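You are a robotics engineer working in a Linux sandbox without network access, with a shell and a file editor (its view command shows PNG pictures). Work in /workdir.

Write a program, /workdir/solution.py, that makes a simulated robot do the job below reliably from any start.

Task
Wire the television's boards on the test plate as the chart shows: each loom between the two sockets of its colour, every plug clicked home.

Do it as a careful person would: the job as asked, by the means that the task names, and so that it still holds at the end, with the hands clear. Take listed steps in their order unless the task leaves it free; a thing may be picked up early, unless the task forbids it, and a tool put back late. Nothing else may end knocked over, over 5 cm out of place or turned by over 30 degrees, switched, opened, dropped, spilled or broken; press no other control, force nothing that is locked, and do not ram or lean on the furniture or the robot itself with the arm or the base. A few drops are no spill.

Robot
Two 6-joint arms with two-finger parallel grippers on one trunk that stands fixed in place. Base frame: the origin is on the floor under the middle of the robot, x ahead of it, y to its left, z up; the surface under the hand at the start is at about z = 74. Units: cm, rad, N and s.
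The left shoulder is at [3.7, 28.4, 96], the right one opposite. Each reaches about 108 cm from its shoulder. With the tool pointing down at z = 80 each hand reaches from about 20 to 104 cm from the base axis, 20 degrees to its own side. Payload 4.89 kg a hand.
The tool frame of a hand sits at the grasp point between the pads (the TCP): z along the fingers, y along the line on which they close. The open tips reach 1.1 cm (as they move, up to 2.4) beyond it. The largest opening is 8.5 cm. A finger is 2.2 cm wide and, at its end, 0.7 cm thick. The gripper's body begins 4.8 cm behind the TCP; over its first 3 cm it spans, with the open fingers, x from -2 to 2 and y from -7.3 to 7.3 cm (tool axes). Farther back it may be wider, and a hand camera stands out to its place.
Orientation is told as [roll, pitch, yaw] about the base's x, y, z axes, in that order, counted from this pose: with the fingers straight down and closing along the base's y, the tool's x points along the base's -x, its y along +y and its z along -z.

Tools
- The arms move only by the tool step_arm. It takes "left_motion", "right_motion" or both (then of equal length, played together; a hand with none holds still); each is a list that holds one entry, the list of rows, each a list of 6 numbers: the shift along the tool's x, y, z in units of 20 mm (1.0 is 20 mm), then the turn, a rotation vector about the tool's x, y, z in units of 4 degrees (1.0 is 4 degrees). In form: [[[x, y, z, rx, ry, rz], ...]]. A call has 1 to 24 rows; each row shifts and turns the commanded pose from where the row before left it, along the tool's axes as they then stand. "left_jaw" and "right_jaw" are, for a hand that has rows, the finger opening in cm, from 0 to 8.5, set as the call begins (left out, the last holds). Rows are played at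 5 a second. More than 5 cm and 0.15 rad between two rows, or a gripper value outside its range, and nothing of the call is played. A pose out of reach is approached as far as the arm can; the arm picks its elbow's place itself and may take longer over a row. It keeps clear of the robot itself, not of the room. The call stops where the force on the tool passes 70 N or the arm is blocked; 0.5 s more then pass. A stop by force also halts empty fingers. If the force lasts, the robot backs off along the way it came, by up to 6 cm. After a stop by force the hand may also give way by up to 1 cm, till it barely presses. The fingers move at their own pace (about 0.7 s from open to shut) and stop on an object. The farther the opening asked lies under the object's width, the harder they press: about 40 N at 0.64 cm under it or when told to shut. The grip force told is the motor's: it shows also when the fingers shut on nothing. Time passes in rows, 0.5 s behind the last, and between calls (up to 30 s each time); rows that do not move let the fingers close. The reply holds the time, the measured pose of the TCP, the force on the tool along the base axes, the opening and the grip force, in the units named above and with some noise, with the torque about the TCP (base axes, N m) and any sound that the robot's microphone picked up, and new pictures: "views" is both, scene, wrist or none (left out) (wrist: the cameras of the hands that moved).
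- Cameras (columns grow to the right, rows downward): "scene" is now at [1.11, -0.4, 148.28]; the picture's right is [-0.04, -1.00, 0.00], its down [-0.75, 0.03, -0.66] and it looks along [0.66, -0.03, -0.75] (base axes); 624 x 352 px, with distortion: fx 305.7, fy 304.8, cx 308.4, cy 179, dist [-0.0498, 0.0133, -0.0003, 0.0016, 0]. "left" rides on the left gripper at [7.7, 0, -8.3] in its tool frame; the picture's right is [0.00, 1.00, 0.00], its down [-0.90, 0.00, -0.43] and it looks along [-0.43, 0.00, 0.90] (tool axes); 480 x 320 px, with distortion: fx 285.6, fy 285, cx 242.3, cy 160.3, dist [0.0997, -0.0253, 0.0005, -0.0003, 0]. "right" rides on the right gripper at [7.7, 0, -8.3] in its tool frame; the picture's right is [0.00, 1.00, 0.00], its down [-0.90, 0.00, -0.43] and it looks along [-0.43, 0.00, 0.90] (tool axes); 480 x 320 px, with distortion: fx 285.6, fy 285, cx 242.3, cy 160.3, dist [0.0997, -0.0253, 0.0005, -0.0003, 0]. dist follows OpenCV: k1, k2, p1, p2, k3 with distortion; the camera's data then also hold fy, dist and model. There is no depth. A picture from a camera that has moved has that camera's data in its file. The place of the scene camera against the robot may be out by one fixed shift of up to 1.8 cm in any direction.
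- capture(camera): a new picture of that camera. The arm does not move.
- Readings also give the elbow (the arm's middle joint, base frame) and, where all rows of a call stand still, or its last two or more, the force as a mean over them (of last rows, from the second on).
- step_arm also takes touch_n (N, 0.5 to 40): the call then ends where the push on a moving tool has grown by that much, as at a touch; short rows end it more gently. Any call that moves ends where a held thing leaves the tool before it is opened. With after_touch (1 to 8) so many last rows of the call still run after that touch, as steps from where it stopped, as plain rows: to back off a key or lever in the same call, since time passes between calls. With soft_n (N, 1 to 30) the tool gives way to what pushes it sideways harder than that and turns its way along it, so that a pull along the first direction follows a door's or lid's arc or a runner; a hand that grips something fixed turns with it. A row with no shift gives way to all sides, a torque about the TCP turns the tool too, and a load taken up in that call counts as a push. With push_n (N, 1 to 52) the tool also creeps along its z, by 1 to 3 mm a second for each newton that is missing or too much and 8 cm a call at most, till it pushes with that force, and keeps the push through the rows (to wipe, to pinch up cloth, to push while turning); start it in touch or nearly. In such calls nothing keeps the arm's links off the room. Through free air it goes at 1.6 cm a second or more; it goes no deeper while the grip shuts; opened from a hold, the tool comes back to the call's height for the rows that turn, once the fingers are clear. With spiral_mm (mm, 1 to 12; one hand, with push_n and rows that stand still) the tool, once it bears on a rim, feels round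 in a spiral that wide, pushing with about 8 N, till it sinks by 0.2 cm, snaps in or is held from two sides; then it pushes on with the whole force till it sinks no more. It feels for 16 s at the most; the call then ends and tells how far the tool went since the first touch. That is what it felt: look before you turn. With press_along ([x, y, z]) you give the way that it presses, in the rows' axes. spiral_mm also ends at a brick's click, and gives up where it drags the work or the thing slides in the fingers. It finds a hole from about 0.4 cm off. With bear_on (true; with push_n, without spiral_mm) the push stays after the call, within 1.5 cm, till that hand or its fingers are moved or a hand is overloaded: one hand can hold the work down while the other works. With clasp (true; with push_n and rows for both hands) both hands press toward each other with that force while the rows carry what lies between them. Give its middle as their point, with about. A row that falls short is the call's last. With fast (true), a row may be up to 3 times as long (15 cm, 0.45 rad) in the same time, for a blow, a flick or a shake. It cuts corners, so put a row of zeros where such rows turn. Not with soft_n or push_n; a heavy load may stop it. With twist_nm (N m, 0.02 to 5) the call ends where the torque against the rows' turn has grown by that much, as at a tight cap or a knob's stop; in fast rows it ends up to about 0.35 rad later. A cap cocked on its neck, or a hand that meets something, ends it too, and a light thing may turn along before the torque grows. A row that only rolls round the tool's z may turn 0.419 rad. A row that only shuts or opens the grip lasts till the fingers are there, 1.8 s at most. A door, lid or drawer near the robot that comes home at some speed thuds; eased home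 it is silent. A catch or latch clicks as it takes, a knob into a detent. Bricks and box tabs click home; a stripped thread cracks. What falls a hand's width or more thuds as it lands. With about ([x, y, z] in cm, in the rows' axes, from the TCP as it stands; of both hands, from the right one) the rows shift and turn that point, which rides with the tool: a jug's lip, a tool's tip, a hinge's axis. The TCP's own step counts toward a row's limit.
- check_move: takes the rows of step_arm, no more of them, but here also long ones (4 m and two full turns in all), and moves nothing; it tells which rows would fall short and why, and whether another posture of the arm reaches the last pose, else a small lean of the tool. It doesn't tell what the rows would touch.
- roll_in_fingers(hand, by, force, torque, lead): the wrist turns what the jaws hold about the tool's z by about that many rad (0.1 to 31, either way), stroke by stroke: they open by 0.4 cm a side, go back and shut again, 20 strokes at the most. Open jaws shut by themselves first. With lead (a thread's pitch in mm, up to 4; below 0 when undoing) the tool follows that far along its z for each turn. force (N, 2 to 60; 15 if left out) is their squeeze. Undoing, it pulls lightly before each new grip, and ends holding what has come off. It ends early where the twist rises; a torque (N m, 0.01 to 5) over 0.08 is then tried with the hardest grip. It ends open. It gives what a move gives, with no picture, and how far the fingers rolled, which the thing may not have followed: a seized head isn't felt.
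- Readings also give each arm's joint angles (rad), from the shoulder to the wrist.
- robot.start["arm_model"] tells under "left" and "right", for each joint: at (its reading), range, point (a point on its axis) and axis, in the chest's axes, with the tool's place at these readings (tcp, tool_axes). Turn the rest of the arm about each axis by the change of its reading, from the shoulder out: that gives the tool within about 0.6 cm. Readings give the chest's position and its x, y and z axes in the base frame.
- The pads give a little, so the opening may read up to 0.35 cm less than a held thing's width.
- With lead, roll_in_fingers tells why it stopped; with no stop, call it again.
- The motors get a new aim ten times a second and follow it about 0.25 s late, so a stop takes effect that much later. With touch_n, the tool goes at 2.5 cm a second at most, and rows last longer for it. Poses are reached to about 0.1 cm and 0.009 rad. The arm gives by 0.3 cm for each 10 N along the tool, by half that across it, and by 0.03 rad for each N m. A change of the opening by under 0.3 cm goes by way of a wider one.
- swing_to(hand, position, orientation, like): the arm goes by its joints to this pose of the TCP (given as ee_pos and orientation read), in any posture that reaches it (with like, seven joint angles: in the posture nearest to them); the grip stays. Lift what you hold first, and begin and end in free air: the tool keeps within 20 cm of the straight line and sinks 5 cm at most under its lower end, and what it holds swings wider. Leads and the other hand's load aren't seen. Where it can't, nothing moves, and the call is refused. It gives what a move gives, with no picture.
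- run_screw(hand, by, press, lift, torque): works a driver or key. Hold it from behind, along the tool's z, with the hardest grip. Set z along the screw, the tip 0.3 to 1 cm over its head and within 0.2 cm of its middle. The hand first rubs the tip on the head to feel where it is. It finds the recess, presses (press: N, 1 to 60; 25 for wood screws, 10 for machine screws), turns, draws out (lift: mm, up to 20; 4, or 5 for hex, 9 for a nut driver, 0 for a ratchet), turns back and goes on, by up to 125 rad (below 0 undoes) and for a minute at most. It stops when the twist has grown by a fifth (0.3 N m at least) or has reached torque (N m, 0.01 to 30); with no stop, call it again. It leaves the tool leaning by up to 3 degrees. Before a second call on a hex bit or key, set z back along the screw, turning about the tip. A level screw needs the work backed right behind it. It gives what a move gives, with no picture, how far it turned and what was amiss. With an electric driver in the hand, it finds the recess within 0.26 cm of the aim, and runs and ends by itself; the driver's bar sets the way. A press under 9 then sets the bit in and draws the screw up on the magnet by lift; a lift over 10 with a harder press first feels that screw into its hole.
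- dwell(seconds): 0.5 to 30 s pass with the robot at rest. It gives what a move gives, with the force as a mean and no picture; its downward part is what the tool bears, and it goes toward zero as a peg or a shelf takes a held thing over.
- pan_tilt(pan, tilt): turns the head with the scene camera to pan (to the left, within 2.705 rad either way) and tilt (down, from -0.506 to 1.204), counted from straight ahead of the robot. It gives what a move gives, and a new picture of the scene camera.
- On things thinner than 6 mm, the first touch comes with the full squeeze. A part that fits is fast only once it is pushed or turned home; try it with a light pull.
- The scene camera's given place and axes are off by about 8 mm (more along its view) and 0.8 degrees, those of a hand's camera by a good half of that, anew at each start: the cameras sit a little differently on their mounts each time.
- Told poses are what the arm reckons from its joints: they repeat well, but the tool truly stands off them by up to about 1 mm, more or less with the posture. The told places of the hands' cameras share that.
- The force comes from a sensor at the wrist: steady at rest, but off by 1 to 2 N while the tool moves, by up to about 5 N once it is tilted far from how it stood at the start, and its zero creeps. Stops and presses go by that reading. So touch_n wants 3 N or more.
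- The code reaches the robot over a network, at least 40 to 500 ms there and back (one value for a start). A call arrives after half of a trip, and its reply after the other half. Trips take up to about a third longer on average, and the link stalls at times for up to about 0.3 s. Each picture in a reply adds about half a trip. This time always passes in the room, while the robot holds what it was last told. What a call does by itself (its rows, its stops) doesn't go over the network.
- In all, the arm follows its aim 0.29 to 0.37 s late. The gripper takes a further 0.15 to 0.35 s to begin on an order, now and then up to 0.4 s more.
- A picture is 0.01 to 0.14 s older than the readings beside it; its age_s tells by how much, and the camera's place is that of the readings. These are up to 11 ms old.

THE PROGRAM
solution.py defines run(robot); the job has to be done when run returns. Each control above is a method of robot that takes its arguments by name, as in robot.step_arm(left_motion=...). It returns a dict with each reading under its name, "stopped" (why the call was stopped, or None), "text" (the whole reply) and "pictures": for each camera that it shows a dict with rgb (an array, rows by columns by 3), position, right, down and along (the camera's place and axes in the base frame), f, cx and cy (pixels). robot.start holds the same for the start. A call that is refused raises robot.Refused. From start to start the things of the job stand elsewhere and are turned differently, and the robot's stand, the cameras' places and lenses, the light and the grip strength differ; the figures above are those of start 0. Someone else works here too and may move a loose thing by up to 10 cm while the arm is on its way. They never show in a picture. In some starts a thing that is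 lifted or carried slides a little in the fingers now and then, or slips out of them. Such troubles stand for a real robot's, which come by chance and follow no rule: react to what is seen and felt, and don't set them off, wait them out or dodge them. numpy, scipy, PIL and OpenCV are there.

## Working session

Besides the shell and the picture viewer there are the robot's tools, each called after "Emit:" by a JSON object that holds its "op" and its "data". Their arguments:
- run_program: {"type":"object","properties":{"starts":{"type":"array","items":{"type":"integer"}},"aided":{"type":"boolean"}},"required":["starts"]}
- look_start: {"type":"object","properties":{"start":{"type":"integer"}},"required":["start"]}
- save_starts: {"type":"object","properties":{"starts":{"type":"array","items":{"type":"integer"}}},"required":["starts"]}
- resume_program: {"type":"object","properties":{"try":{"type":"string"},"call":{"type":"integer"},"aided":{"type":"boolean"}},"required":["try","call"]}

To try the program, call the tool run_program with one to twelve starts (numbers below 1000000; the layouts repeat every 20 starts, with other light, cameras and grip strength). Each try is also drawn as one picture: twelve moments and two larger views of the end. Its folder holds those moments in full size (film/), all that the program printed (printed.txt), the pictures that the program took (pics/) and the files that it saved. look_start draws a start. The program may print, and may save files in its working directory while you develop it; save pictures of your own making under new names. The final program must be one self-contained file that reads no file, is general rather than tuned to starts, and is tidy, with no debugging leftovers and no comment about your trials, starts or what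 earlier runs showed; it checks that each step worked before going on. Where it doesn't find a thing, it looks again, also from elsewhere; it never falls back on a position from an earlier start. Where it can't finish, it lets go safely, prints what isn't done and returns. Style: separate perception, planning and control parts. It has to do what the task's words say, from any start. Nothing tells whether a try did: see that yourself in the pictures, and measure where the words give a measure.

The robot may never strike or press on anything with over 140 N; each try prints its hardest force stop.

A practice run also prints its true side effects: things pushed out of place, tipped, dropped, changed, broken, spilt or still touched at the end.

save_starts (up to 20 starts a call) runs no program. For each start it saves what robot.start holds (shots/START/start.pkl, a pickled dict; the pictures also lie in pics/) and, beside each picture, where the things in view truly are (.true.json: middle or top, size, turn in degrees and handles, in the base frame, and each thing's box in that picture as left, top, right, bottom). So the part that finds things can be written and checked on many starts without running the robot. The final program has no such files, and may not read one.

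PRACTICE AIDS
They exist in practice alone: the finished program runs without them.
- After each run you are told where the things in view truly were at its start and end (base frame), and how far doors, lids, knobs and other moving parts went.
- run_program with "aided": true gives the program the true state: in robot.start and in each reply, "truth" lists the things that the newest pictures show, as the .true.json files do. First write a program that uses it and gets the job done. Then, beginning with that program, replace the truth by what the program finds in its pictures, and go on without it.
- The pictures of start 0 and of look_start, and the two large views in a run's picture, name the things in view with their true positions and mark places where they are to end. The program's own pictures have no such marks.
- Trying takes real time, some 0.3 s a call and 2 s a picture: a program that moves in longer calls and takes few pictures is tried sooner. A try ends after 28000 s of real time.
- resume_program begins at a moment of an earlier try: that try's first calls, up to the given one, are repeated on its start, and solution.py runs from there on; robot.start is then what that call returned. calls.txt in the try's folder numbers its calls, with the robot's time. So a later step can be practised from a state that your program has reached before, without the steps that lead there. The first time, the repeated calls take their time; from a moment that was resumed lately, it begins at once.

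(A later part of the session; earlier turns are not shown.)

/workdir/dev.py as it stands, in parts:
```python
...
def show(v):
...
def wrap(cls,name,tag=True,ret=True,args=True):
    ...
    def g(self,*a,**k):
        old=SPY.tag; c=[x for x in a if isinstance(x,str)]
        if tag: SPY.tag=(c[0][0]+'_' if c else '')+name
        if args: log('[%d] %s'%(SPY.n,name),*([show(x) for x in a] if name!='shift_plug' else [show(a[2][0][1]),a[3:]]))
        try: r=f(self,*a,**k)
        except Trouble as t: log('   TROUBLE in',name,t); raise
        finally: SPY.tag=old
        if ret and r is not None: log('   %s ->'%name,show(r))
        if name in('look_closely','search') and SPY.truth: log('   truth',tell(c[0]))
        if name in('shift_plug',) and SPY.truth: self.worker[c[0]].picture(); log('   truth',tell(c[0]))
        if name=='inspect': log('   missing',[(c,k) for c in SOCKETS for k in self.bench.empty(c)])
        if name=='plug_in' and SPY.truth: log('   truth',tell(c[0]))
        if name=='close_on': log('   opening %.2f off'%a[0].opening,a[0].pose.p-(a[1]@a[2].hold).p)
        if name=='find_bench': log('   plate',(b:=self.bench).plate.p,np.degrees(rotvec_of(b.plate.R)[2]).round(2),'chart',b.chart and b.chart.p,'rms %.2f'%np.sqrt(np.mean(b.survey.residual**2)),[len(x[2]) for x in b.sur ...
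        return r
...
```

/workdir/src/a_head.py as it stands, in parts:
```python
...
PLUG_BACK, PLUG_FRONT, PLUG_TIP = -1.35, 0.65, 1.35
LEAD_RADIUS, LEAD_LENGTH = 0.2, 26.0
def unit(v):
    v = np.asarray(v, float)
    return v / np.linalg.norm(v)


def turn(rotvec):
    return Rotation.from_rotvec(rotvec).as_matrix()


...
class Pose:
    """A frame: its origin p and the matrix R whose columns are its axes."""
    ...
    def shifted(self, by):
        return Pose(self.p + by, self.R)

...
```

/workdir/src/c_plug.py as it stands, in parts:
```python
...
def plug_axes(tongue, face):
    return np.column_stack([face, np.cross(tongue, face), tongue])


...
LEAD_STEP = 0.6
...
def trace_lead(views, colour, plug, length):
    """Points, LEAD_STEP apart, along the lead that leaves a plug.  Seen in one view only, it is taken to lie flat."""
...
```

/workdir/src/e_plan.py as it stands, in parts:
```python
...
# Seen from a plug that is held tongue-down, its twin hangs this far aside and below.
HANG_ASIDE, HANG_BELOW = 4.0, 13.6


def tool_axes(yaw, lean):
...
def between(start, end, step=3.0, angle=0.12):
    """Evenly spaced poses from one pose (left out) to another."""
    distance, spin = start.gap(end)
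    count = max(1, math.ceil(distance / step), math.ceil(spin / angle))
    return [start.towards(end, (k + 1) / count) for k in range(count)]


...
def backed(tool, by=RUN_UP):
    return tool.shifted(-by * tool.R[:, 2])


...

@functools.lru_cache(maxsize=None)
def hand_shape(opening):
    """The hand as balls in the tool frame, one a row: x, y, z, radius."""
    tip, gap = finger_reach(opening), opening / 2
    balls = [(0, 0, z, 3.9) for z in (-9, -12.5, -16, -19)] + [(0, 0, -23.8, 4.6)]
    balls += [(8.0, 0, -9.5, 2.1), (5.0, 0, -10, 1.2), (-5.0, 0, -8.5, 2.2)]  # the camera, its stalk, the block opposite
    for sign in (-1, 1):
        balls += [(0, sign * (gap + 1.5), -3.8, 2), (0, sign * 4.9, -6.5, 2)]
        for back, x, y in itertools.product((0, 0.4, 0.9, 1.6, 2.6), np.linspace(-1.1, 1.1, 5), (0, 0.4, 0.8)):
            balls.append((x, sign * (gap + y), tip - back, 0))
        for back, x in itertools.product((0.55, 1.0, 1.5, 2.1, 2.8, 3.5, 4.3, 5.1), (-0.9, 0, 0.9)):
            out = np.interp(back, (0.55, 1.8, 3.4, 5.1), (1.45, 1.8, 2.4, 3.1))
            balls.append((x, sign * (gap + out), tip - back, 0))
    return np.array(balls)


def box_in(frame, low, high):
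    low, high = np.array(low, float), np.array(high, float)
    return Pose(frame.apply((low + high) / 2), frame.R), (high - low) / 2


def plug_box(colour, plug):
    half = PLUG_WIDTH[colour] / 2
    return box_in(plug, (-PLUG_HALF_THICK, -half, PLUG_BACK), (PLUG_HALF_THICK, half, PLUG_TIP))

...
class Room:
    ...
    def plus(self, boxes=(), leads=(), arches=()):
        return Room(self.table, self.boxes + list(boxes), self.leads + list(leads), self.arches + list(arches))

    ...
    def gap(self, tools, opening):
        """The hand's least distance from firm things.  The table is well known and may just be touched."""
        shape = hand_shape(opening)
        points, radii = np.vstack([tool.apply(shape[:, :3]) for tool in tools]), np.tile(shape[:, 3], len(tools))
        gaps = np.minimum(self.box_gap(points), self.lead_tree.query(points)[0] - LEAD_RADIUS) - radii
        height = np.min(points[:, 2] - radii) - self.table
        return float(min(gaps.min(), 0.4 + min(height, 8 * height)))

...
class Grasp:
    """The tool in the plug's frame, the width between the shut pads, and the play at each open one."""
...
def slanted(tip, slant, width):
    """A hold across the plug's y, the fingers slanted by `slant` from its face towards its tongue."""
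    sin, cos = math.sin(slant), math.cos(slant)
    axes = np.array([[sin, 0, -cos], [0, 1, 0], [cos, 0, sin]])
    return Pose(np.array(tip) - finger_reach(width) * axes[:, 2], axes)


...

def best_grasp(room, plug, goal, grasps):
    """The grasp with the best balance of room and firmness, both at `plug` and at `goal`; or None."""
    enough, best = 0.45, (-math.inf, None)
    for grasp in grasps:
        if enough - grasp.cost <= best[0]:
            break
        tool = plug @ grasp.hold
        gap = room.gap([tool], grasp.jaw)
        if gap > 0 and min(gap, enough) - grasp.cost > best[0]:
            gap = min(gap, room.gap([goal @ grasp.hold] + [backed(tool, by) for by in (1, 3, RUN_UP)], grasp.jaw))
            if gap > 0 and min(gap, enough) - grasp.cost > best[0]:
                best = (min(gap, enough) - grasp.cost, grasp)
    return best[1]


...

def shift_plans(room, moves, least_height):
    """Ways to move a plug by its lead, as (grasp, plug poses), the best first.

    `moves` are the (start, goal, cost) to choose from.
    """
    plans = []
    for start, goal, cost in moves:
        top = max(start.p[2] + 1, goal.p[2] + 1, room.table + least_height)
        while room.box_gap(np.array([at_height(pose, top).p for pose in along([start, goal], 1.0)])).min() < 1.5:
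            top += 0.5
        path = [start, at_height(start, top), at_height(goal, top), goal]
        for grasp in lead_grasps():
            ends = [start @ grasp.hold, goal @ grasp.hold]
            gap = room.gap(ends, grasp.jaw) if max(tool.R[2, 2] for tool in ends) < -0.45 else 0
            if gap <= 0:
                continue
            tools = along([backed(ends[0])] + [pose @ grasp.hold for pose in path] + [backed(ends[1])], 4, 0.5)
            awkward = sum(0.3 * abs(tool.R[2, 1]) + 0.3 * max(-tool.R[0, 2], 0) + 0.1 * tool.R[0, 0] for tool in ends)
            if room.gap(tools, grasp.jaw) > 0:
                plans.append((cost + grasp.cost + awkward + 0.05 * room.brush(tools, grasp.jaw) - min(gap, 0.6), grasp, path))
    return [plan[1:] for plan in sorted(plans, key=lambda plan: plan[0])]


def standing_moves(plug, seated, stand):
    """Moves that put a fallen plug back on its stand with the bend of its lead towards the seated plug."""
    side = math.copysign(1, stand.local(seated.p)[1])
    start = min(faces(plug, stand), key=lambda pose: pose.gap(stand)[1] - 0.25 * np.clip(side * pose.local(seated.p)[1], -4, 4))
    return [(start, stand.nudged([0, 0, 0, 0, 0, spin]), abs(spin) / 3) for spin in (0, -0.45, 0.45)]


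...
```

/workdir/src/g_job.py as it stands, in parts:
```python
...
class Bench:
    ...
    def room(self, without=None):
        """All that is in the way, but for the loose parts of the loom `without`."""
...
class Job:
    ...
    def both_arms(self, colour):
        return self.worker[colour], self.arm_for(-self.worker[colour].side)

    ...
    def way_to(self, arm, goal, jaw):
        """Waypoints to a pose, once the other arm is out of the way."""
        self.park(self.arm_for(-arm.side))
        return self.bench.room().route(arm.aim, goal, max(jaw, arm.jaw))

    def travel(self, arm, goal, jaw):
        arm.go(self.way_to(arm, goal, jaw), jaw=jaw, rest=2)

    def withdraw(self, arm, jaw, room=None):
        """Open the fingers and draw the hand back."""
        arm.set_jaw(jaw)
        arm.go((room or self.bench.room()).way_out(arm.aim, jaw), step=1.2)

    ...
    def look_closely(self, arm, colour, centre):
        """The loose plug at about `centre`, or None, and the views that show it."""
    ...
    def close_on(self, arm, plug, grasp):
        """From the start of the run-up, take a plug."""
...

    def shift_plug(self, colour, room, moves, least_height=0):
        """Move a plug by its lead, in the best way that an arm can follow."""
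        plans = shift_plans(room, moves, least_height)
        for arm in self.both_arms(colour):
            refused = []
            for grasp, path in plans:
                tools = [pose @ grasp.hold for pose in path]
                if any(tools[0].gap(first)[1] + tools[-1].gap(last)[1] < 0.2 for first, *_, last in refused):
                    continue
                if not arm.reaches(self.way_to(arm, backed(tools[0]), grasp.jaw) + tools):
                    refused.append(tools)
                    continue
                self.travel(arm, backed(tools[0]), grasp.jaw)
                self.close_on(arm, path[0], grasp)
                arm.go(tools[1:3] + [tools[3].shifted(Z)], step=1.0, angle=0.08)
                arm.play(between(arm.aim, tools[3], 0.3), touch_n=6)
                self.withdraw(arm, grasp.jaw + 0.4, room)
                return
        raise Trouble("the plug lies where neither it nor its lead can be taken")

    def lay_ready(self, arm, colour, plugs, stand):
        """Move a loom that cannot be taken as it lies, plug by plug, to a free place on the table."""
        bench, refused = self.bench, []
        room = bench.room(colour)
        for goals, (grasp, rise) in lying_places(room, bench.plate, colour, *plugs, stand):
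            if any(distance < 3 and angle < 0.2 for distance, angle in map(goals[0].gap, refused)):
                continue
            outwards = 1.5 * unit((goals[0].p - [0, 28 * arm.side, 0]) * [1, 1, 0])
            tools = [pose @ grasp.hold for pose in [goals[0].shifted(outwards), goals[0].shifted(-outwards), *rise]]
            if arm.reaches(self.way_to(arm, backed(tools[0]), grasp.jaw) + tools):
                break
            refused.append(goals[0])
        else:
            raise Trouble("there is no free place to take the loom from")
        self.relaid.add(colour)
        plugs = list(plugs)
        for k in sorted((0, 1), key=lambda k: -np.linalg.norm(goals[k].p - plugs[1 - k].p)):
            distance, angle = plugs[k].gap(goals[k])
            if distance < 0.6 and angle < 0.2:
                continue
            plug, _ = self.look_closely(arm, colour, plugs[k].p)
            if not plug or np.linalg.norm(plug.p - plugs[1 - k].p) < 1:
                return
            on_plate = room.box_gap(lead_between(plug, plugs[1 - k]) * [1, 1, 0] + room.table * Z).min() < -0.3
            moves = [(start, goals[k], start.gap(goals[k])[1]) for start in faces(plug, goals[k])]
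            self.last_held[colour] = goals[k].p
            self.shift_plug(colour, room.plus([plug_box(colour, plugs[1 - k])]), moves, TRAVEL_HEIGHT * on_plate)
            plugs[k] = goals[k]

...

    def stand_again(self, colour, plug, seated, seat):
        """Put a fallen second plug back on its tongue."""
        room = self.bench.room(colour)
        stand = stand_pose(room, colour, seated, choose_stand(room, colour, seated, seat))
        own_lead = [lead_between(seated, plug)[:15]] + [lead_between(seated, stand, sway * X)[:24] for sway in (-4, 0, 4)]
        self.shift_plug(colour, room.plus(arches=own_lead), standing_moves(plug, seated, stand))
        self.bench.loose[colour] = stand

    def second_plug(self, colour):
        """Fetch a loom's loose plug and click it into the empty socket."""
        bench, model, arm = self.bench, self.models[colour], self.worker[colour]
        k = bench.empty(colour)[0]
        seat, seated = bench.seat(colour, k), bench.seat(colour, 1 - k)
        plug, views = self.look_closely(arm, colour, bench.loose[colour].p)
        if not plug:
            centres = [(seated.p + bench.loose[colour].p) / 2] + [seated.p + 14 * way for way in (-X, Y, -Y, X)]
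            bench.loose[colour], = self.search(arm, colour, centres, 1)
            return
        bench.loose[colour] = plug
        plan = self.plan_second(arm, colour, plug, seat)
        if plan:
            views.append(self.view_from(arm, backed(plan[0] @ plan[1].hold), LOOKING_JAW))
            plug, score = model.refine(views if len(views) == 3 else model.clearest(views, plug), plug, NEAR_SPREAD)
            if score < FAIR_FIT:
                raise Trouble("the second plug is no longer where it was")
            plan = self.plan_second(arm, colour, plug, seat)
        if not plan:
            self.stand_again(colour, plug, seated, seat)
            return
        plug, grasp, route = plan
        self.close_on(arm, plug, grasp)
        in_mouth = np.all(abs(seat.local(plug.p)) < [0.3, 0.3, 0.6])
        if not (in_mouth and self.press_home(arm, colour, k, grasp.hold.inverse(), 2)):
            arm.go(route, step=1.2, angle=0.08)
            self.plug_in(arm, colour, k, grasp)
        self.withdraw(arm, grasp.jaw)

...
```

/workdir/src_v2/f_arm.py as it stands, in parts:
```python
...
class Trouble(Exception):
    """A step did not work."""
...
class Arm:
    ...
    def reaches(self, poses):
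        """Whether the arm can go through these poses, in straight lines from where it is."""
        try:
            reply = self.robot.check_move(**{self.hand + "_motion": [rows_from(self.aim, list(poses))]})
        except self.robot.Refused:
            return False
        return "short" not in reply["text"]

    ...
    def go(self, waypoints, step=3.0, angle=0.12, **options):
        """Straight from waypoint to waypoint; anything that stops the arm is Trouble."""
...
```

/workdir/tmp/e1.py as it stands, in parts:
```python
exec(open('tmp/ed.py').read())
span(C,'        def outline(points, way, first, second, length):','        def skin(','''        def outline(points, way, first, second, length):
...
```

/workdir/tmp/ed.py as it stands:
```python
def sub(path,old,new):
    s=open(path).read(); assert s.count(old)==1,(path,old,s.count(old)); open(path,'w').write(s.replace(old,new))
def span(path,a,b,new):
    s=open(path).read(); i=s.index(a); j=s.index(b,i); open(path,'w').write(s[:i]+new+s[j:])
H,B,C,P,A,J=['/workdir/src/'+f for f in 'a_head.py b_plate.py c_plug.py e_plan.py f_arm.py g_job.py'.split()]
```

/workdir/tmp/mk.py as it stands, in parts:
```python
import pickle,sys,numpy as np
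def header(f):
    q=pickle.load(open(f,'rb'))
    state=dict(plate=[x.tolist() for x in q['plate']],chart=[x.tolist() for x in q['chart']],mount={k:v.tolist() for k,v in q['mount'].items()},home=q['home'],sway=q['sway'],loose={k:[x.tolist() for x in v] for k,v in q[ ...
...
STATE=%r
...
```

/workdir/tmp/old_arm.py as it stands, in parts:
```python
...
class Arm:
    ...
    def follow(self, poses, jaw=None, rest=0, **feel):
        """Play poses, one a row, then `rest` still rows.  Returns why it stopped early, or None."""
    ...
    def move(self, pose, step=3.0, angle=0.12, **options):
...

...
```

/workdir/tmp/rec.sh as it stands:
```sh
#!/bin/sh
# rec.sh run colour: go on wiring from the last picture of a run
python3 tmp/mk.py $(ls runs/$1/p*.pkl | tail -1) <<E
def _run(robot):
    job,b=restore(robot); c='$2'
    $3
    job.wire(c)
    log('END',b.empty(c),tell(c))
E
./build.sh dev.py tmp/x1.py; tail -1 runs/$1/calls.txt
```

View /workdir/tmp/m.png

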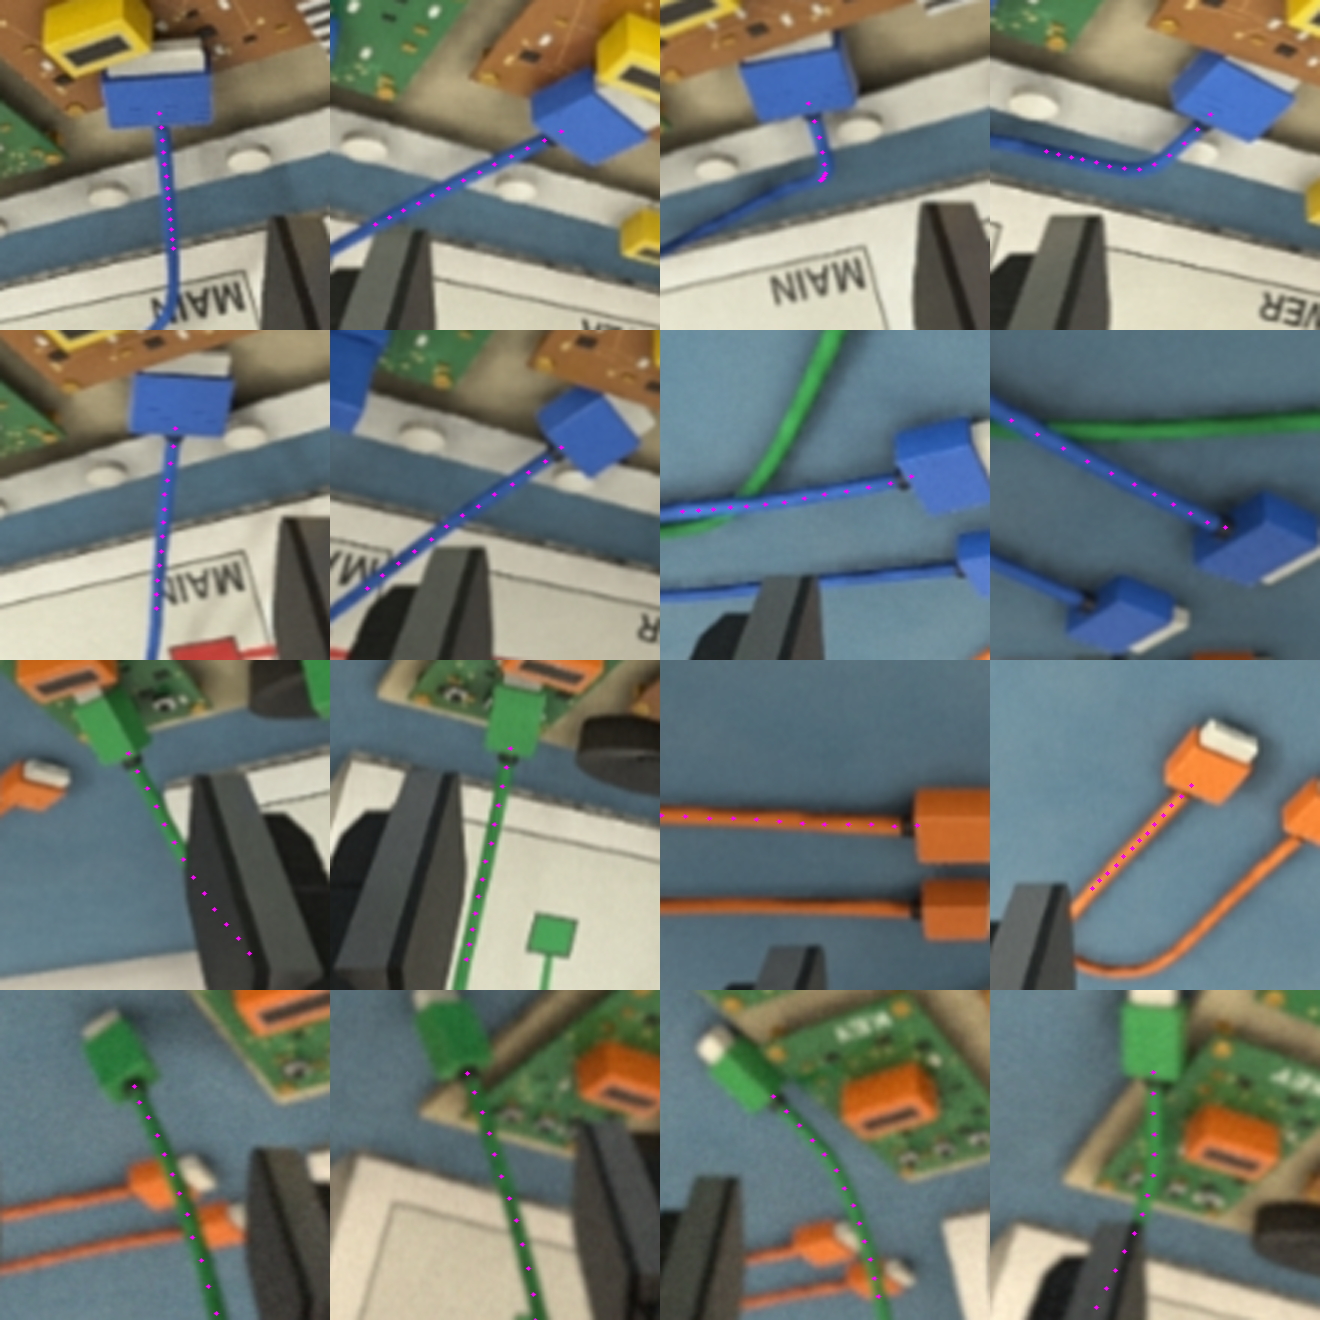

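```bash
cd /workdir && python3 - <<'E'
exec(open('tmp/ed.py').read())
span(P,'@functools.lru_cache(maxsize=None)\ndef lead_grasps():','def best_grasp','''@functools.lru_cache(maxsize=None)
def lead_grasps(behind):
    """Pinches, from all sides, of a straight lead so far behind its plug.  Shallow ones by a pad's corner are poor."""
    grasps = []
    for degrees, spin, (deep, play, cost) in itertools.product(
            (0, 20, 35, 50), range(0, 360, 20),
            ((1.6, 0.9, 0), (0.9, 0.6, 0.15), (0.65, 0.55, 0.25), (0.4, 0.55, 0.35), (0.4, 0.35, 0.5))):
        slant = math.radians(degrees)
        tip = (1.1 * math.sin(slant) - deep, 0, PLUG_BACK - behind + 1 - 1.1 * math.cos(slant))
        hold = Pose(np.zeros(3), turn(math.radians(spin) * Z)) @ slanted(tip, slant, 2 * LEAD_RADIUS)
        grasps.append(Grasp(hold, 2 * LEAD_RADIUS, play, cost + 0.2 * behind + 0.002 * degrees / deep ** 2))
    return grasps


def pinch_places(plug, lead):
    """(distance behind the plug, the pose that the plug would have if its lead ran straight on from there)."""
    yield 1.3, plug
    for k in (4, 6):
        way = unit(lead[k - 1] - lead[k + 1])
        axes = plug_axes(way, unit(np.cross(np.cross(way, plug.R[:, 0]), way)))
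        yield k * LEAD_STEP, Pose(lead[k] + (k * LEAD_STEP - PLUG_BACK) * way, axes)


''')
span(P,'def shift_plans(room, moves, least_height):','        top = max(start.p[2] + 1','''def shift_plans(room, lead, moves, least_height):
    """Ways to move a plug by its lead, as (grasp, plug poses), the best first.

    `moves` are the (plug, goal, cost) to choose from.
    """
    plans = []
    for behind, start, goal, cost in ((*place, *move[1:]) for move in moves for place in pinch_places(move[0], lead)):
''')
sub(P,'for grasp in lead_grasps():','for grasp in lead_grasps(behind):')
sub(P,'HANG_ASIDE, HANG_BELOW = 4.0, 13.6\n','HANG_ASIDE, HANG_BELOW = 4.0, 13.6\nARCH_LIFT = 17.0    # a plug raised this high draws its fallen lead upright\n')
span(J,'    def shift_plug(','    def lay_ready','''    def shift_plug(self, colour, views, room, moves, least_height):
        """Move a plug by its lead, in the best way that either arm can follow."""
        lead, refused = trace_lead(views, colour, moves[0][0], 5.0), []
        for grasp, path in shift_plans(room, lead, moves, least_height):
            tools = [pose @ grasp.hold for pose in path]
            if any(tools[0].gap(first)[1] + tools[-1].gap(last)[1] < 0.2 for first, *_, last in refused):
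                continue
            for arm in self.both_arms(colour):
                if arm.reaches(self.way_to(arm, backed(tools[0]), grasp.jaw) + tools):
                    self.travel(arm, backed(tools[0]), grasp.jaw)
                    self.close_on(arm, path[0], grasp)
                    arm.go(tools[1:3] + [tools[3].shifted(Z)], step=1.0, angle=0.08)
                    arm.play(between(arm.aim, tools[3], 0.3), touch_n=6)
                    self.withdraw(arm, grasp.jaw + 0.4, room)
                    return
            refused.append(tools)
        raise Trouble("the plug lies where neither it nor its lead can be taken")

''')
sub(J,'plug, _ = self.look_closely(arm, colour, plugs[k].p)','plug, views = self.look_closely(arm, colour, plugs[k].p)')
sub(J,'self.shift_plug(colour, room.plus([plug_box','self.shift_plug(colour, views, room.plus([plug_box')
sub(J,'def stand_again(self, colour, plug, seated, seat):','def stand_again(self, colour, views, plug, seated, seat):')
sub(J,'self.shift_plug(colour, room.plus(arches=own_lead), standing_moves(plug, seated, stand))','self.shift_plug(colour, views, room.plus(arches=own_lead), standing_moves(plug, seated, stand), ARCH_LIFT)')
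sub(J,'self.stand_again(colour, plug, seated, seat)','self.stand_again(colour, views, plug, seated, seat)')
s=open('dev.py').read().replace("[show(a[2][0][1]),a[3:]]","[show(a[3][0][1]),a[4:]]"); open('dev.py','w').write(s)
E
tail -1 runs/044_start38/calls.txt; sh tmp/rec.sh 044_start38 blue
```

```text
368 598.8 s step_arm
368 598.8 s step_arm
```

```bash
cd /workdir && ls && wc -l src/*.py dev.py solution.py && cat build.sh && cat tmp/rec.sh && cat tmp/x1.py && ls runs | tail -8
```

```text
am.py
body.py
body_collect.py
build.sh
dev.py
exp_common.py
lib0.py
pics
runs
shots
solution.py
src
src_v1
src_v2
start0
tmp
   108 src/a_head.py
   226 src/b_plate.py
   365 src/c_plug.py
   416 src/e_plan.py
   108 src/f_arm.py
   448 src/g_job.py
   112 dev.py
  1795 solution.py
  3578 total
#!/bin/sh
# ./build.sh [extra files]: concatenates the sources
cd /workdir && cat src/*.py "$@" > solution.py && python -m pyflakes solution.py 2>/dev/null; python -c "import ast;ast.parse(open('/workdir/solution.py').read())"
#!/bin/sh
# rec.sh run colour: go on wiring from the last picture of a run
python3 tmp/mk.py $(ls runs/$1/p*.pkl | tail -1) <<E
def _run(robot):
    job,b=restore(robot); c='$2'
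    $3
    job.wire(c)
    log('END',b.empty(c),tell(c))
E
./build.sh dev.py tmp/x1.py; tail -1 runs/$1/calls.txt

STATE={'plate': [[68.44497303333067, 4.045123153180324, 74.03960504693904], [[0.999996672093488, -0.002579884096119588, 0.0], [0.002579884096119588, 0.999996672093488, 0.0], [0.0, 0.0, 1.0000000000000002]]], 'chart': [[17.7, 2.5999999999997385, 0.0], [[0.9998476951563913, 0.01745240643728351, 0.0], [-0.01745240643728351, 0.9998476951563913, 0.0], [0.0, 0.0, 1.0]]], 'mount': {'left': [0.027705573657216334, 0.02348791846423807, 0.27660968529585617, -0.0030785456137089272, 0.00257235393223734, -0.0046265940258988615], 'right': [-0.09658984294239355, -0.18590213147971313, 0.4030336605356269, -0.010878932790396034, 0.0012918403605513618, -0.0029307257749667096]}, 'home': {('blue', 0)}, 'sway': {'blue': 1.0}, 'loose': {'blue': [[74.62774701918813, 12.51816718865794, 75.24848846565159], [[0.31904981419563544, -0.219980134244253, -0.9218546287781011], [-0.08586222196259151, -0.9753984695921037, 0.20304064705626737], [-0.9438405028930347, 0.014372406035924028, -0.3300886836039088]]]}}
def restore(robot):
    job=Job(robot); job.bench=b=Bench(Pose(*map(np.array,STATE['plate'])),Pose(*map(np.array,STATE['chart']))); b.survey.mount={k:np.array(v) for k,v in STATE['mount'].items()}
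    b.home=set(STATE['home']); b.sway=dict(STATE['sway']); b.loose={k:Pose(*map(np.array,v)) for k,v in STATE['loose'].items()}
    for arm in job.arms.values(): arm.jaw=0 if robot.start[arm.hand+'_gripper_force']>5 else round(min(arm.opening,8.5),2)
    return job,b
def _run(robot):
    job,b=restore(robot); c='blue'
    
    job.wire(c)
    log('END',b.empty(c),tell(c))
040_start30
041_start35
041_start36
041_start37
041_start38
042_start38
043_start35
044_start38
```

```bash
cd /workdir && cat src/a_head.py src/b_plate.py
```

```text
"""Wire the television's boards: five looms, ten plugs, each clicked into a socket of its colour.

The plugs lie flat and the sockets face up, so a plug is taken by its narrow sides with the
hand leaning over its lead, turned tongue-down and pressed home.  The loom's other plug is
stood on its tongue on the way, and is then fetched from there.

Parts: the workpieces' shapes, PERCEPTION, PLANNING, CONTROL, THE JOB.  Units: cm, rad, N.
"""
import contextlib
import functools
import itertools
import math
from dataclasses import dataclass

import cv2
import numpy as np
from scipy.optimize import least_squares
from scipy.spatial import cKDTree
from scipy.spatial.transform import Rotation

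X, Y, Z = np.eye(3)
HANDS = ("left", "right")
TABLE_Z = 74.0

# The test plate in its own frame: origin on the table under its middle, axes as on the chart.
PLATE_HALF = (11.8, 19.0)
BOARD_Z = 1.45
GREEN_BOARDS = ((-11.0, -0.6, -18.3, 2.1), (1.3, 7.0, -4.5, 3.4), (0.9, 9.9, -18.5, -13.7))
BROWN_BOARDS = ((-11.0, 4.9, 4.8, 18.2), (1.8, 7.1, -12.1, -6.1))
# The plate itself and what stands on it, as x from, x to, y from, y to, top.
PLATE_PARTS = (
    (-PLATE_HALF[0], PLATE_HALF[0], -PLATE_HALF[1], PLATE_HALF[1], 0.5),
    *((*board, BOARD_Z) for board in GREEN_BOARDS + BROWN_BOARDS),
    (8.1, 10.5, -4.2, 18.2, BOARD_Z), (8.9, 10.0, -2.0, 9.2, 1.8),              # backlight strip, its lamps
    (-3.0, -1.0, -13.2, -9.9, 2.25), (-8.3, -6.0, -6.6, -4.3, 1.6),             # tuner can, processor
    (1.6, 3.9, 13.0, 17.0, 3.2), (-4.1, -0.8, 12.9, 16.4, 3.5),                 # heat sink, transformer
    (-8.2, -6.2, 14.5, 16.5, 3.9), (-8.3, -7.3, 12.5, 13.5, 2.6), (-3.7, -2.7, 8.6, 11.1, 2.6),  # capacitors
    (7.6, 11.2, -12.7, -6.1, 2.1), (7.9, 9.2, -18.2, -14.4, 2.4),               # loudspeaker, keys
)
# Middles of the socket mouths.  The looms are wired in this order.
SOCKETS = {
    "blue": ((5.0, -0.5, 2.67), (-2.5, -5.5, 2.67)),
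    "green": ((5.5, -9.0, 2.67), (-7.5, -10.5, 2.67)),
    "orange": ((4.5, -16.0, 2.67), (-5.0, -15.8, 2.67)),
    "yellow": ((9.4, 14.0, 2.67), (1.2, 8.0, 2.67)),
    "red": ((-7.5, 8.0, 2.67), (-7.5, -0.5, 2.67)),
}
SOCKET_HALF_THICK, SOCKET_WALL = 0.7, 0.2

# The chart leans back from its foot.
CHART_HALF_WIDTH, CHART_LENGTH, CHART_LEAN = 21.0, 29.7, math.radians(25)
CLOTH_COLOUR = "orange"

# A plug in its own frame: x out of its broad face, y across its width, z towards the tongue.
PLUG_WIDTH = {"orange": 2.1, "green": 1.5, "blue": 2.8, "yellow": 1.8, "red": 2.4}
PLUG_HALF_THICK = 0.5
PLUG_BACK, PLUG_FRONT, PLUG_TIP = -1.35, 0.65, 1.35
LEAD_RADIUS, LEAD_LENGTH = 0.2, 26.0


def unit(v):
    v = np.asarray(v, float)
    return v / np.linalg.norm(v)


def turn(rotvec):
    return Rotation.from_rotvec(rotvec).as_matrix()


def rotvec_of(matrix):
    return Rotation.from_matrix(matrix).as_rotvec()


@dataclass(frozen=True)
class Pose:
    """A frame: its origin p and the matrix R whose columns are its axes."""
    p: np.ndarray
    R: np.ndarray

    def __matmul__(self, other):
        return Pose(self.p + self.R @ other.p, self.R @ other.R)

    def inverse(self):
        return Pose(-self.R.T @ self.p, self.R.T)

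    def apply(self, points):
        return np.asarray(points, float) @ self.R.T + self.p

    def local(self, points):
        return (np.asarray(points, float) - self.p) @ self.R

    def shifted(self, by):
        return Pose(self.p + by, self.R)

    def nudged(self, twist):
        """Shifted by twist[:3] and turned by twist[3:], both in its own axes."""
        return self @ Pose(np.asarray(twist[:3], float), turn(twist[3:]))

    def towards(self, other, share):
        spin = turn(share * rotvec_of(self.R.T @ other.R))
        return Pose(self.p + share * (other.p - self.p), self.R @ spin)

    def gap(self, other):
        """Distance and angle to another pose."""
        return (float(np.linalg.norm(other.p - self.p)),
                float(np.linalg.norm(rotvec_of(self.R.T @ other.R))))


# =============================================================================================
# PERCEPTION
# =============================================================================================

class View:
    """A picture with its camera; `mount` corrects the camera's told place, in its own axes."""

    def __init__(self, picture, mount=None):
        self.rgb = np.asarray(picture["rgb"], np.float32)
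        axes = np.column_stack([picture["right"], picture["down"], picture["along"]])
        self.told = Pose(np.asarray(picture["position"], float), Rotation.from_matrix(axes).as_matrix())
        self.pose = self.told if mount is None else self.told.nudged(mount)
        self.focal = np.array([picture["f"], picture.get("fy", picture["f"])], float)
        self.centre = np.array([picture["cx"], picture["cy"]], float)
        self.dist = np.asarray(picture.get("dist", np.zeros(5)), float)
        self.size = np.array(self.rgb.shape[1::-1])
        self.cues = {}

    def project(self, points, pose=None):
        """Pixels of base-frame points; those behind or far beside the lens land off the picture."""
        q = (pose or self.pose).local(points)
        depth = np.maximum(q[..., 2], 1e-3)
        x, y = q[..., 0] / depth, q[..., 1] / depth
        r2 = np.minimum(x * x + y * y, 1.6)
        k1, k2, p1, p2, k3 = self.dist
        gain = 1 + r2 * (k1 + r2 * (k2 + r2 * k3))
        x, y = np.clip(x, -3, 3), np.clip(y, -3, 3)
        u = x * gain + 2 * p1 * x * y + p2 * (r2 + 2 * x * x)
        v = y * gain + p1 * (r2 + 2 * y * y) + 2 * p2 * x * y
        return np.stack([u, v], -1) * self.focal + self.centre

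    def rays(self, pixels):
        """Base-frame directions of the rays through pixels, scaled to a depth of one."""
        lens = np.array([[self.focal[0], 0, self.centre[0]], [0, self.focal[1], self.centre[1]], [0, 0, 1]])
        flat = cv2.undistortPoints(np.asarray(pixels, float).reshape(-1, 1, 2), lens, self.dist)[:, 0]
        return np.column_stack([flat, np.ones(len(flat))]) @ self.pose.R.T

    def shows(self, pixels, margin=0):
        return np.all((pixels >= margin) & (pixels <= self.size - 1 - margin), axis=-1)

    def scale_at(self, point):
        """Pixels per cm at a point."""
        return self.focal[0] / max(self.pose.local(point)[2], 1.0)


def sample(image, pixels):
    """Bilinear readings of an image at an array of pixels; zero off the picture."""
    shape = pixels.shape[:-1]
    flat = pixels.reshape(-1, 2).astype(np.float32)
    count = len(flat)
    flat = np.concatenate([flat, np.zeros((-count % 1024, 2), np.float32)]).reshape(-1, 1024, 2)
    out = cv2.remap(image, flat, None, cv2.INTER_LINEAR, borderMode=cv2.BORDER_CONSTANT)
    return out.reshape((-1,) + image.shape[2:])[:count].reshape(shape + image.shape[2:])


def level_grid(frame, xs, ys, z=0.0):
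    gx, gy = np.meshgrid(xs, ys, indexing="ij")
    return frame.apply(np.stack([gx, gy, np.full_like(gx, z)], -1))


def step_up(x):
    return 0.5 + 0.5 * np.tanh(x)


def colourness(rgb, colour):
    """How strongly pixels lean towards a loom's colour; about zero for white, grey and black."""
    r, g, b = rgb[..., 0], rgb[..., 1], rgb[..., 2]
    return {"red": r - g, "orange": r - b, "yellow": (r + g) / 2 - b,
            "green": g - (r + b) / 2, "blue": b - r}[colour]


def plate_pose(x, y, yaw, z=TABLE_Z):
    return Pose(np.array([x, y, z]), turn(yaw * Z))


def beside_plate(plate, points, margin=0):
    return np.any(abs(plate.local(points)[..., :2]) > np.add(PLATE_HALF, margin), axis=-1)


def find_plate(view):
    """Rough pose of the plate, from the pattern of its green and brown boards; or None."""
    cell = 0.4
    xs, ys = np.arange(25, 125, cell), np.arange(-70, 70, cell)
    top = sample(view.rgb, view.project(level_grid(plate_pose(0, 0, 0), xs, ys, BOARD_Z)))
    r, g, b = np.moveaxis(top / (top.sum(-1, keepdims=True) + 40), -1, 0)
    seen = np.dstack([np.clip(g - np.maximum(r, b), 0, 0.08), np.clip(r - g - 0.03, 0, 0.08)])
    reach = np.arange(-26, 26.01, cell)
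    best = (0.55, None)
    for yaw in np.radians(np.arange(-24, 25, 2)):
        at = level_grid(plate_pose(0, 0, -yaw), reach[22:-22], reach)
        pattern = np.zeros(at.shape[:2] + (2,), np.float32)
        for layer, boards in enumerate((GREEN_BOARDS, BROWN_BOARDS)):
            for x0, x1, y0, y1 in boards:
                pattern[(at[..., 0] > x0) & (at[..., 0] < x1) & (at[..., 1] > y0) & (at[..., 1] < y1), layer] = 1
        match = cv2.matchTemplate(seen.astype(np.float32), pattern, cv2.TM_CCOEFF_NORMED)
        i, j = np.unravel_index(np.argmax(match), match.shape)
        if match[i, j] > best[0]:
            best = (match[i, j], plate_pose(xs[i] - reach[22], ys[j] - reach[0], yaw))
    return best[1]


def find_chart(view, plate):
    """The middle of the chart's foot as a pose in the plate's frame, or None."""
    cell = 0.3
    xs, ys = np.arange(9, 36, cell), np.arange(-52, 52, cell)
    pale = sample(cv2.GaussianBlur(view.rgb, (0, 0), 0.6).min(-1), view.project(level_grid(plate, xs, ys)))
    seen = step_up((pale / (np.percentile(pale, 92) + 1) - 0.75) / 0.08).astype(np.float32)
    deep, wide = np.arange(-6, 9, cell), np.arange(-27, 27, cell)
    best = (0.35, None)
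    for yaw in np.radians(np.arange(-14, 15, 1)):
        x, y, _ = np.moveaxis(level_grid(plate_pose(0, 0, -yaw), deep, wide), -1, 0)
        sheet = (x > 0) & (x < 3) & (abs(y) < CHART_HALF_WIDTH)
        round_it = (x > -1.2) & (x < 3) & (abs(y) < CHART_HALF_WIDTH + 4) & ~sheet
        pattern = (sheet / sheet.sum() - round_it / round_it.sum()).astype(np.float32)
        match = cv2.matchTemplate(np.pad(seen, ((20, 0), (0, 0))), pattern, cv2.TM_CCORR)
        i, j = np.unravel_index(np.argmax(match), match.shape)
        if match[i, j] > best[0]:
            best = (match[i, j], plate_pose(xs[0] + (i - 20) * cell - deep[0], ys[j] - wide[0], yaw, 0.0))
    return best[1]


def behind_chart(view, foot, points):
    """Which points the chart, whose drawn looms look much like real ones, hides from a view."""
    sheet = foot.nudged([0, 0, 0, 0, CHART_LEAN, 0])
    eye, points = sheet.local(view.pose.p), sheet.local(points)
    share = eye[0] / np.minimum(eye[0] - points[:, 0], -1e-6)
    _, aside, up = (eye + share[:, None] * (points - eye)).T
    return (0 < share) & (share < 1) & (abs(aside) < CHART_HALF_WIDTH) & (up < CHART_LENGTH)


def mouth_match(view, plate, colour, mouth, reach, cell):
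    """Likeness to a socket's top (a coloured frame round a grey mouth) for shifts up to `reach`."""
    half_x, half_y = 0.40, PLUG_WIDTH[colour] / 2 - 0.07
    nx, ny, n = round((half_x + 0.2) / cell), round((half_y + 0.19) / cell), round(reach / cell)
    gx, gy = np.meshgrid(np.arange(-nx, nx + 1) * cell, np.arange(-ny, ny + 1) * cell, indexing="ij")
    soft = 0.9 / view.scale_at(plate.apply(mouth))
    pattern = -(1 + np.tanh((half_x - abs(gx)) / soft)) * (1 + np.tanh((half_y - abs(gy)) / soft))
    points = level_grid(plate, mouth[0] + np.arange(-nx - n, nx + n + 1) * cell,
                        mouth[1] + np.arange(-ny - n, ny + n + 1) * cell, mouth[2])
    seen = sample(colourness(view.rgb, colour), view.project(points))
    seen = np.maximum(seen, 0).astype(np.float32)
    pattern = (pattern - pattern.mean()).astype(np.float32)
    depth = cv2.matchTemplate(seen, pattern, cv2.TM_CCORR) / np.sum(pattern ** 2) * 4
    return cv2.matchTemplate(seen, pattern, cv2.TM_CCOEFF_NORMED) * np.clip(depth / 20, 0, 1)


def all_sockets():
    return [(colour, k, np.array(mouth)) for colour, pair in SOCKETS.items() for k, mouth in enumerate(pair)]


def align_plate(view, plate, reach=4.0):
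    """The plate shifted and turned to where its sockets show in a view from above."""
    cell = 0.1
    maps = [(mouth, cv2.dilate(np.maximum(mouth_match(view, plate, colour, mouth, reach + 1.5, cell), 0) ** 3,
                               np.ones((5, 5))))
            for colour, _, mouth in all_sockets()]
    n, rim = round(reach / cell), round(1.5 / cell)
    best = (-1, None)
    for yaw in np.radians(np.arange(-4, 4.1, 0.5)):
        total = 0
        for mouth, match in maps:
            i, j = rim + np.round((turn(yaw * Z) @ mouth - mouth)[:2] / cell).astype(int)
            total = total + match[i:i + 2 * n + 1, j:j + 2 * n + 1]
        total = cv2.blur(total, (3, 3))
        i, j = np.unravel_index(np.argmax(total), total.shape)
        if total[i, j] > best[0]:
            best = (total[i, j], plate.nudged([(i - n) * cell, (j - n) * cell, 0, 0, 0, yaw]))
    return best[1]


def spot_mouths(view, plate, reach, wanted=None):
    """{(colour, index): pixel} of the empty socket mouths seen within `reach` of their places."""
    cell, found = 0.03, {}
    for colour, k, mouth in all_sockets():
        centre = plate.apply(mouth)
        scale = view.scale_at(centre)
        if (wanted is not None and (colour, k) not in wanted) or unit(view.pose.p - centre)[2] < 0.4:
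            continue
        if not view.shows(view.project(centre), scale * (PLUG_WIDTH[colour] / 2 + 0.4)):
            continue
        match = mouth_match(view, plate, colour, mouth, reach, cell)
        i, j = np.unravel_index(np.argmax(match), match.shape)
        if match[i, j] < 0.75 or min(i, j) == 0 or max(i, j) == len(match) - 1:
            continue
        peak = [k0 + 0.5 * (a - c) / min(a - 2 * b + c, -1e-9)
                for k0, (a, b, c) in ((i, match[i - 1:i + 2, j]), (j, match[i, j - 1:j + 2]))]
        shift = (np.array(peak) - len(match) // 2) * cell
        found[colour, k] = view.project(plate.apply(mouth + np.append(shift, 0)))
    return found


class Survey:
    """The plate's pose and the hand cameras' true mounts, fitted to all sightings of sockets."""

    def __init__(self, plate):
        self.plate = plate
        self.mount = {hand: np.zeros(6) for hand in HANDS}
        self.sightings = []

    def add(self, hand, view, mouths):
        if len(mouths) >= 2:
            places = np.array([SOCKETS[colour][k] for colour, k in mouths])
            self.sightings.append((hand, view, places, np.array(list(mouths.values()))))

    def count(self, hand):
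        return sum(1 for sighting in self.sightings if sighting[0] == hand)

    def solve(self):
        """Refit; each view may stand a little off its told pose, as the arm does."""
        def misfit(x):
            plate = plate_pose(*x[:4])
            mounts = dict(zip(HANDS, x[4:16].reshape(2, 6)))
            out = [[(x[3] - TABLE_Z) / 0.15], x[4:16] / np.tile([0.5] * 3 + [0.01] * 3, 2) * 0.5]
            for (hand, view, places, pixels), slack in zip(self.sightings, x[16:].reshape(-1, 3)):
                camera = view.told.nudged(mounts[hand]).shifted(slack)
                out += [(view.project(plate.apply(places), camera) - pixels).ravel() / 0.4, slack / 0.05]
            return np.concatenate(out)

        first = np.concatenate([self.plate.p[:2], [rotvec_of(self.plate.R)[2], self.plate.p[2]],
                                *self.mount.values(), np.zeros(3 * len(self.sightings))])
        x = least_squares(misfit, first, loss="soft_l1", x_scale="jac").x
        self.plate = plate_pose(*x[:4])
        self.mount = dict(zip(HANDS, x[4:16].reshape(2, 6)))
        self.residual = misfit(x)
```

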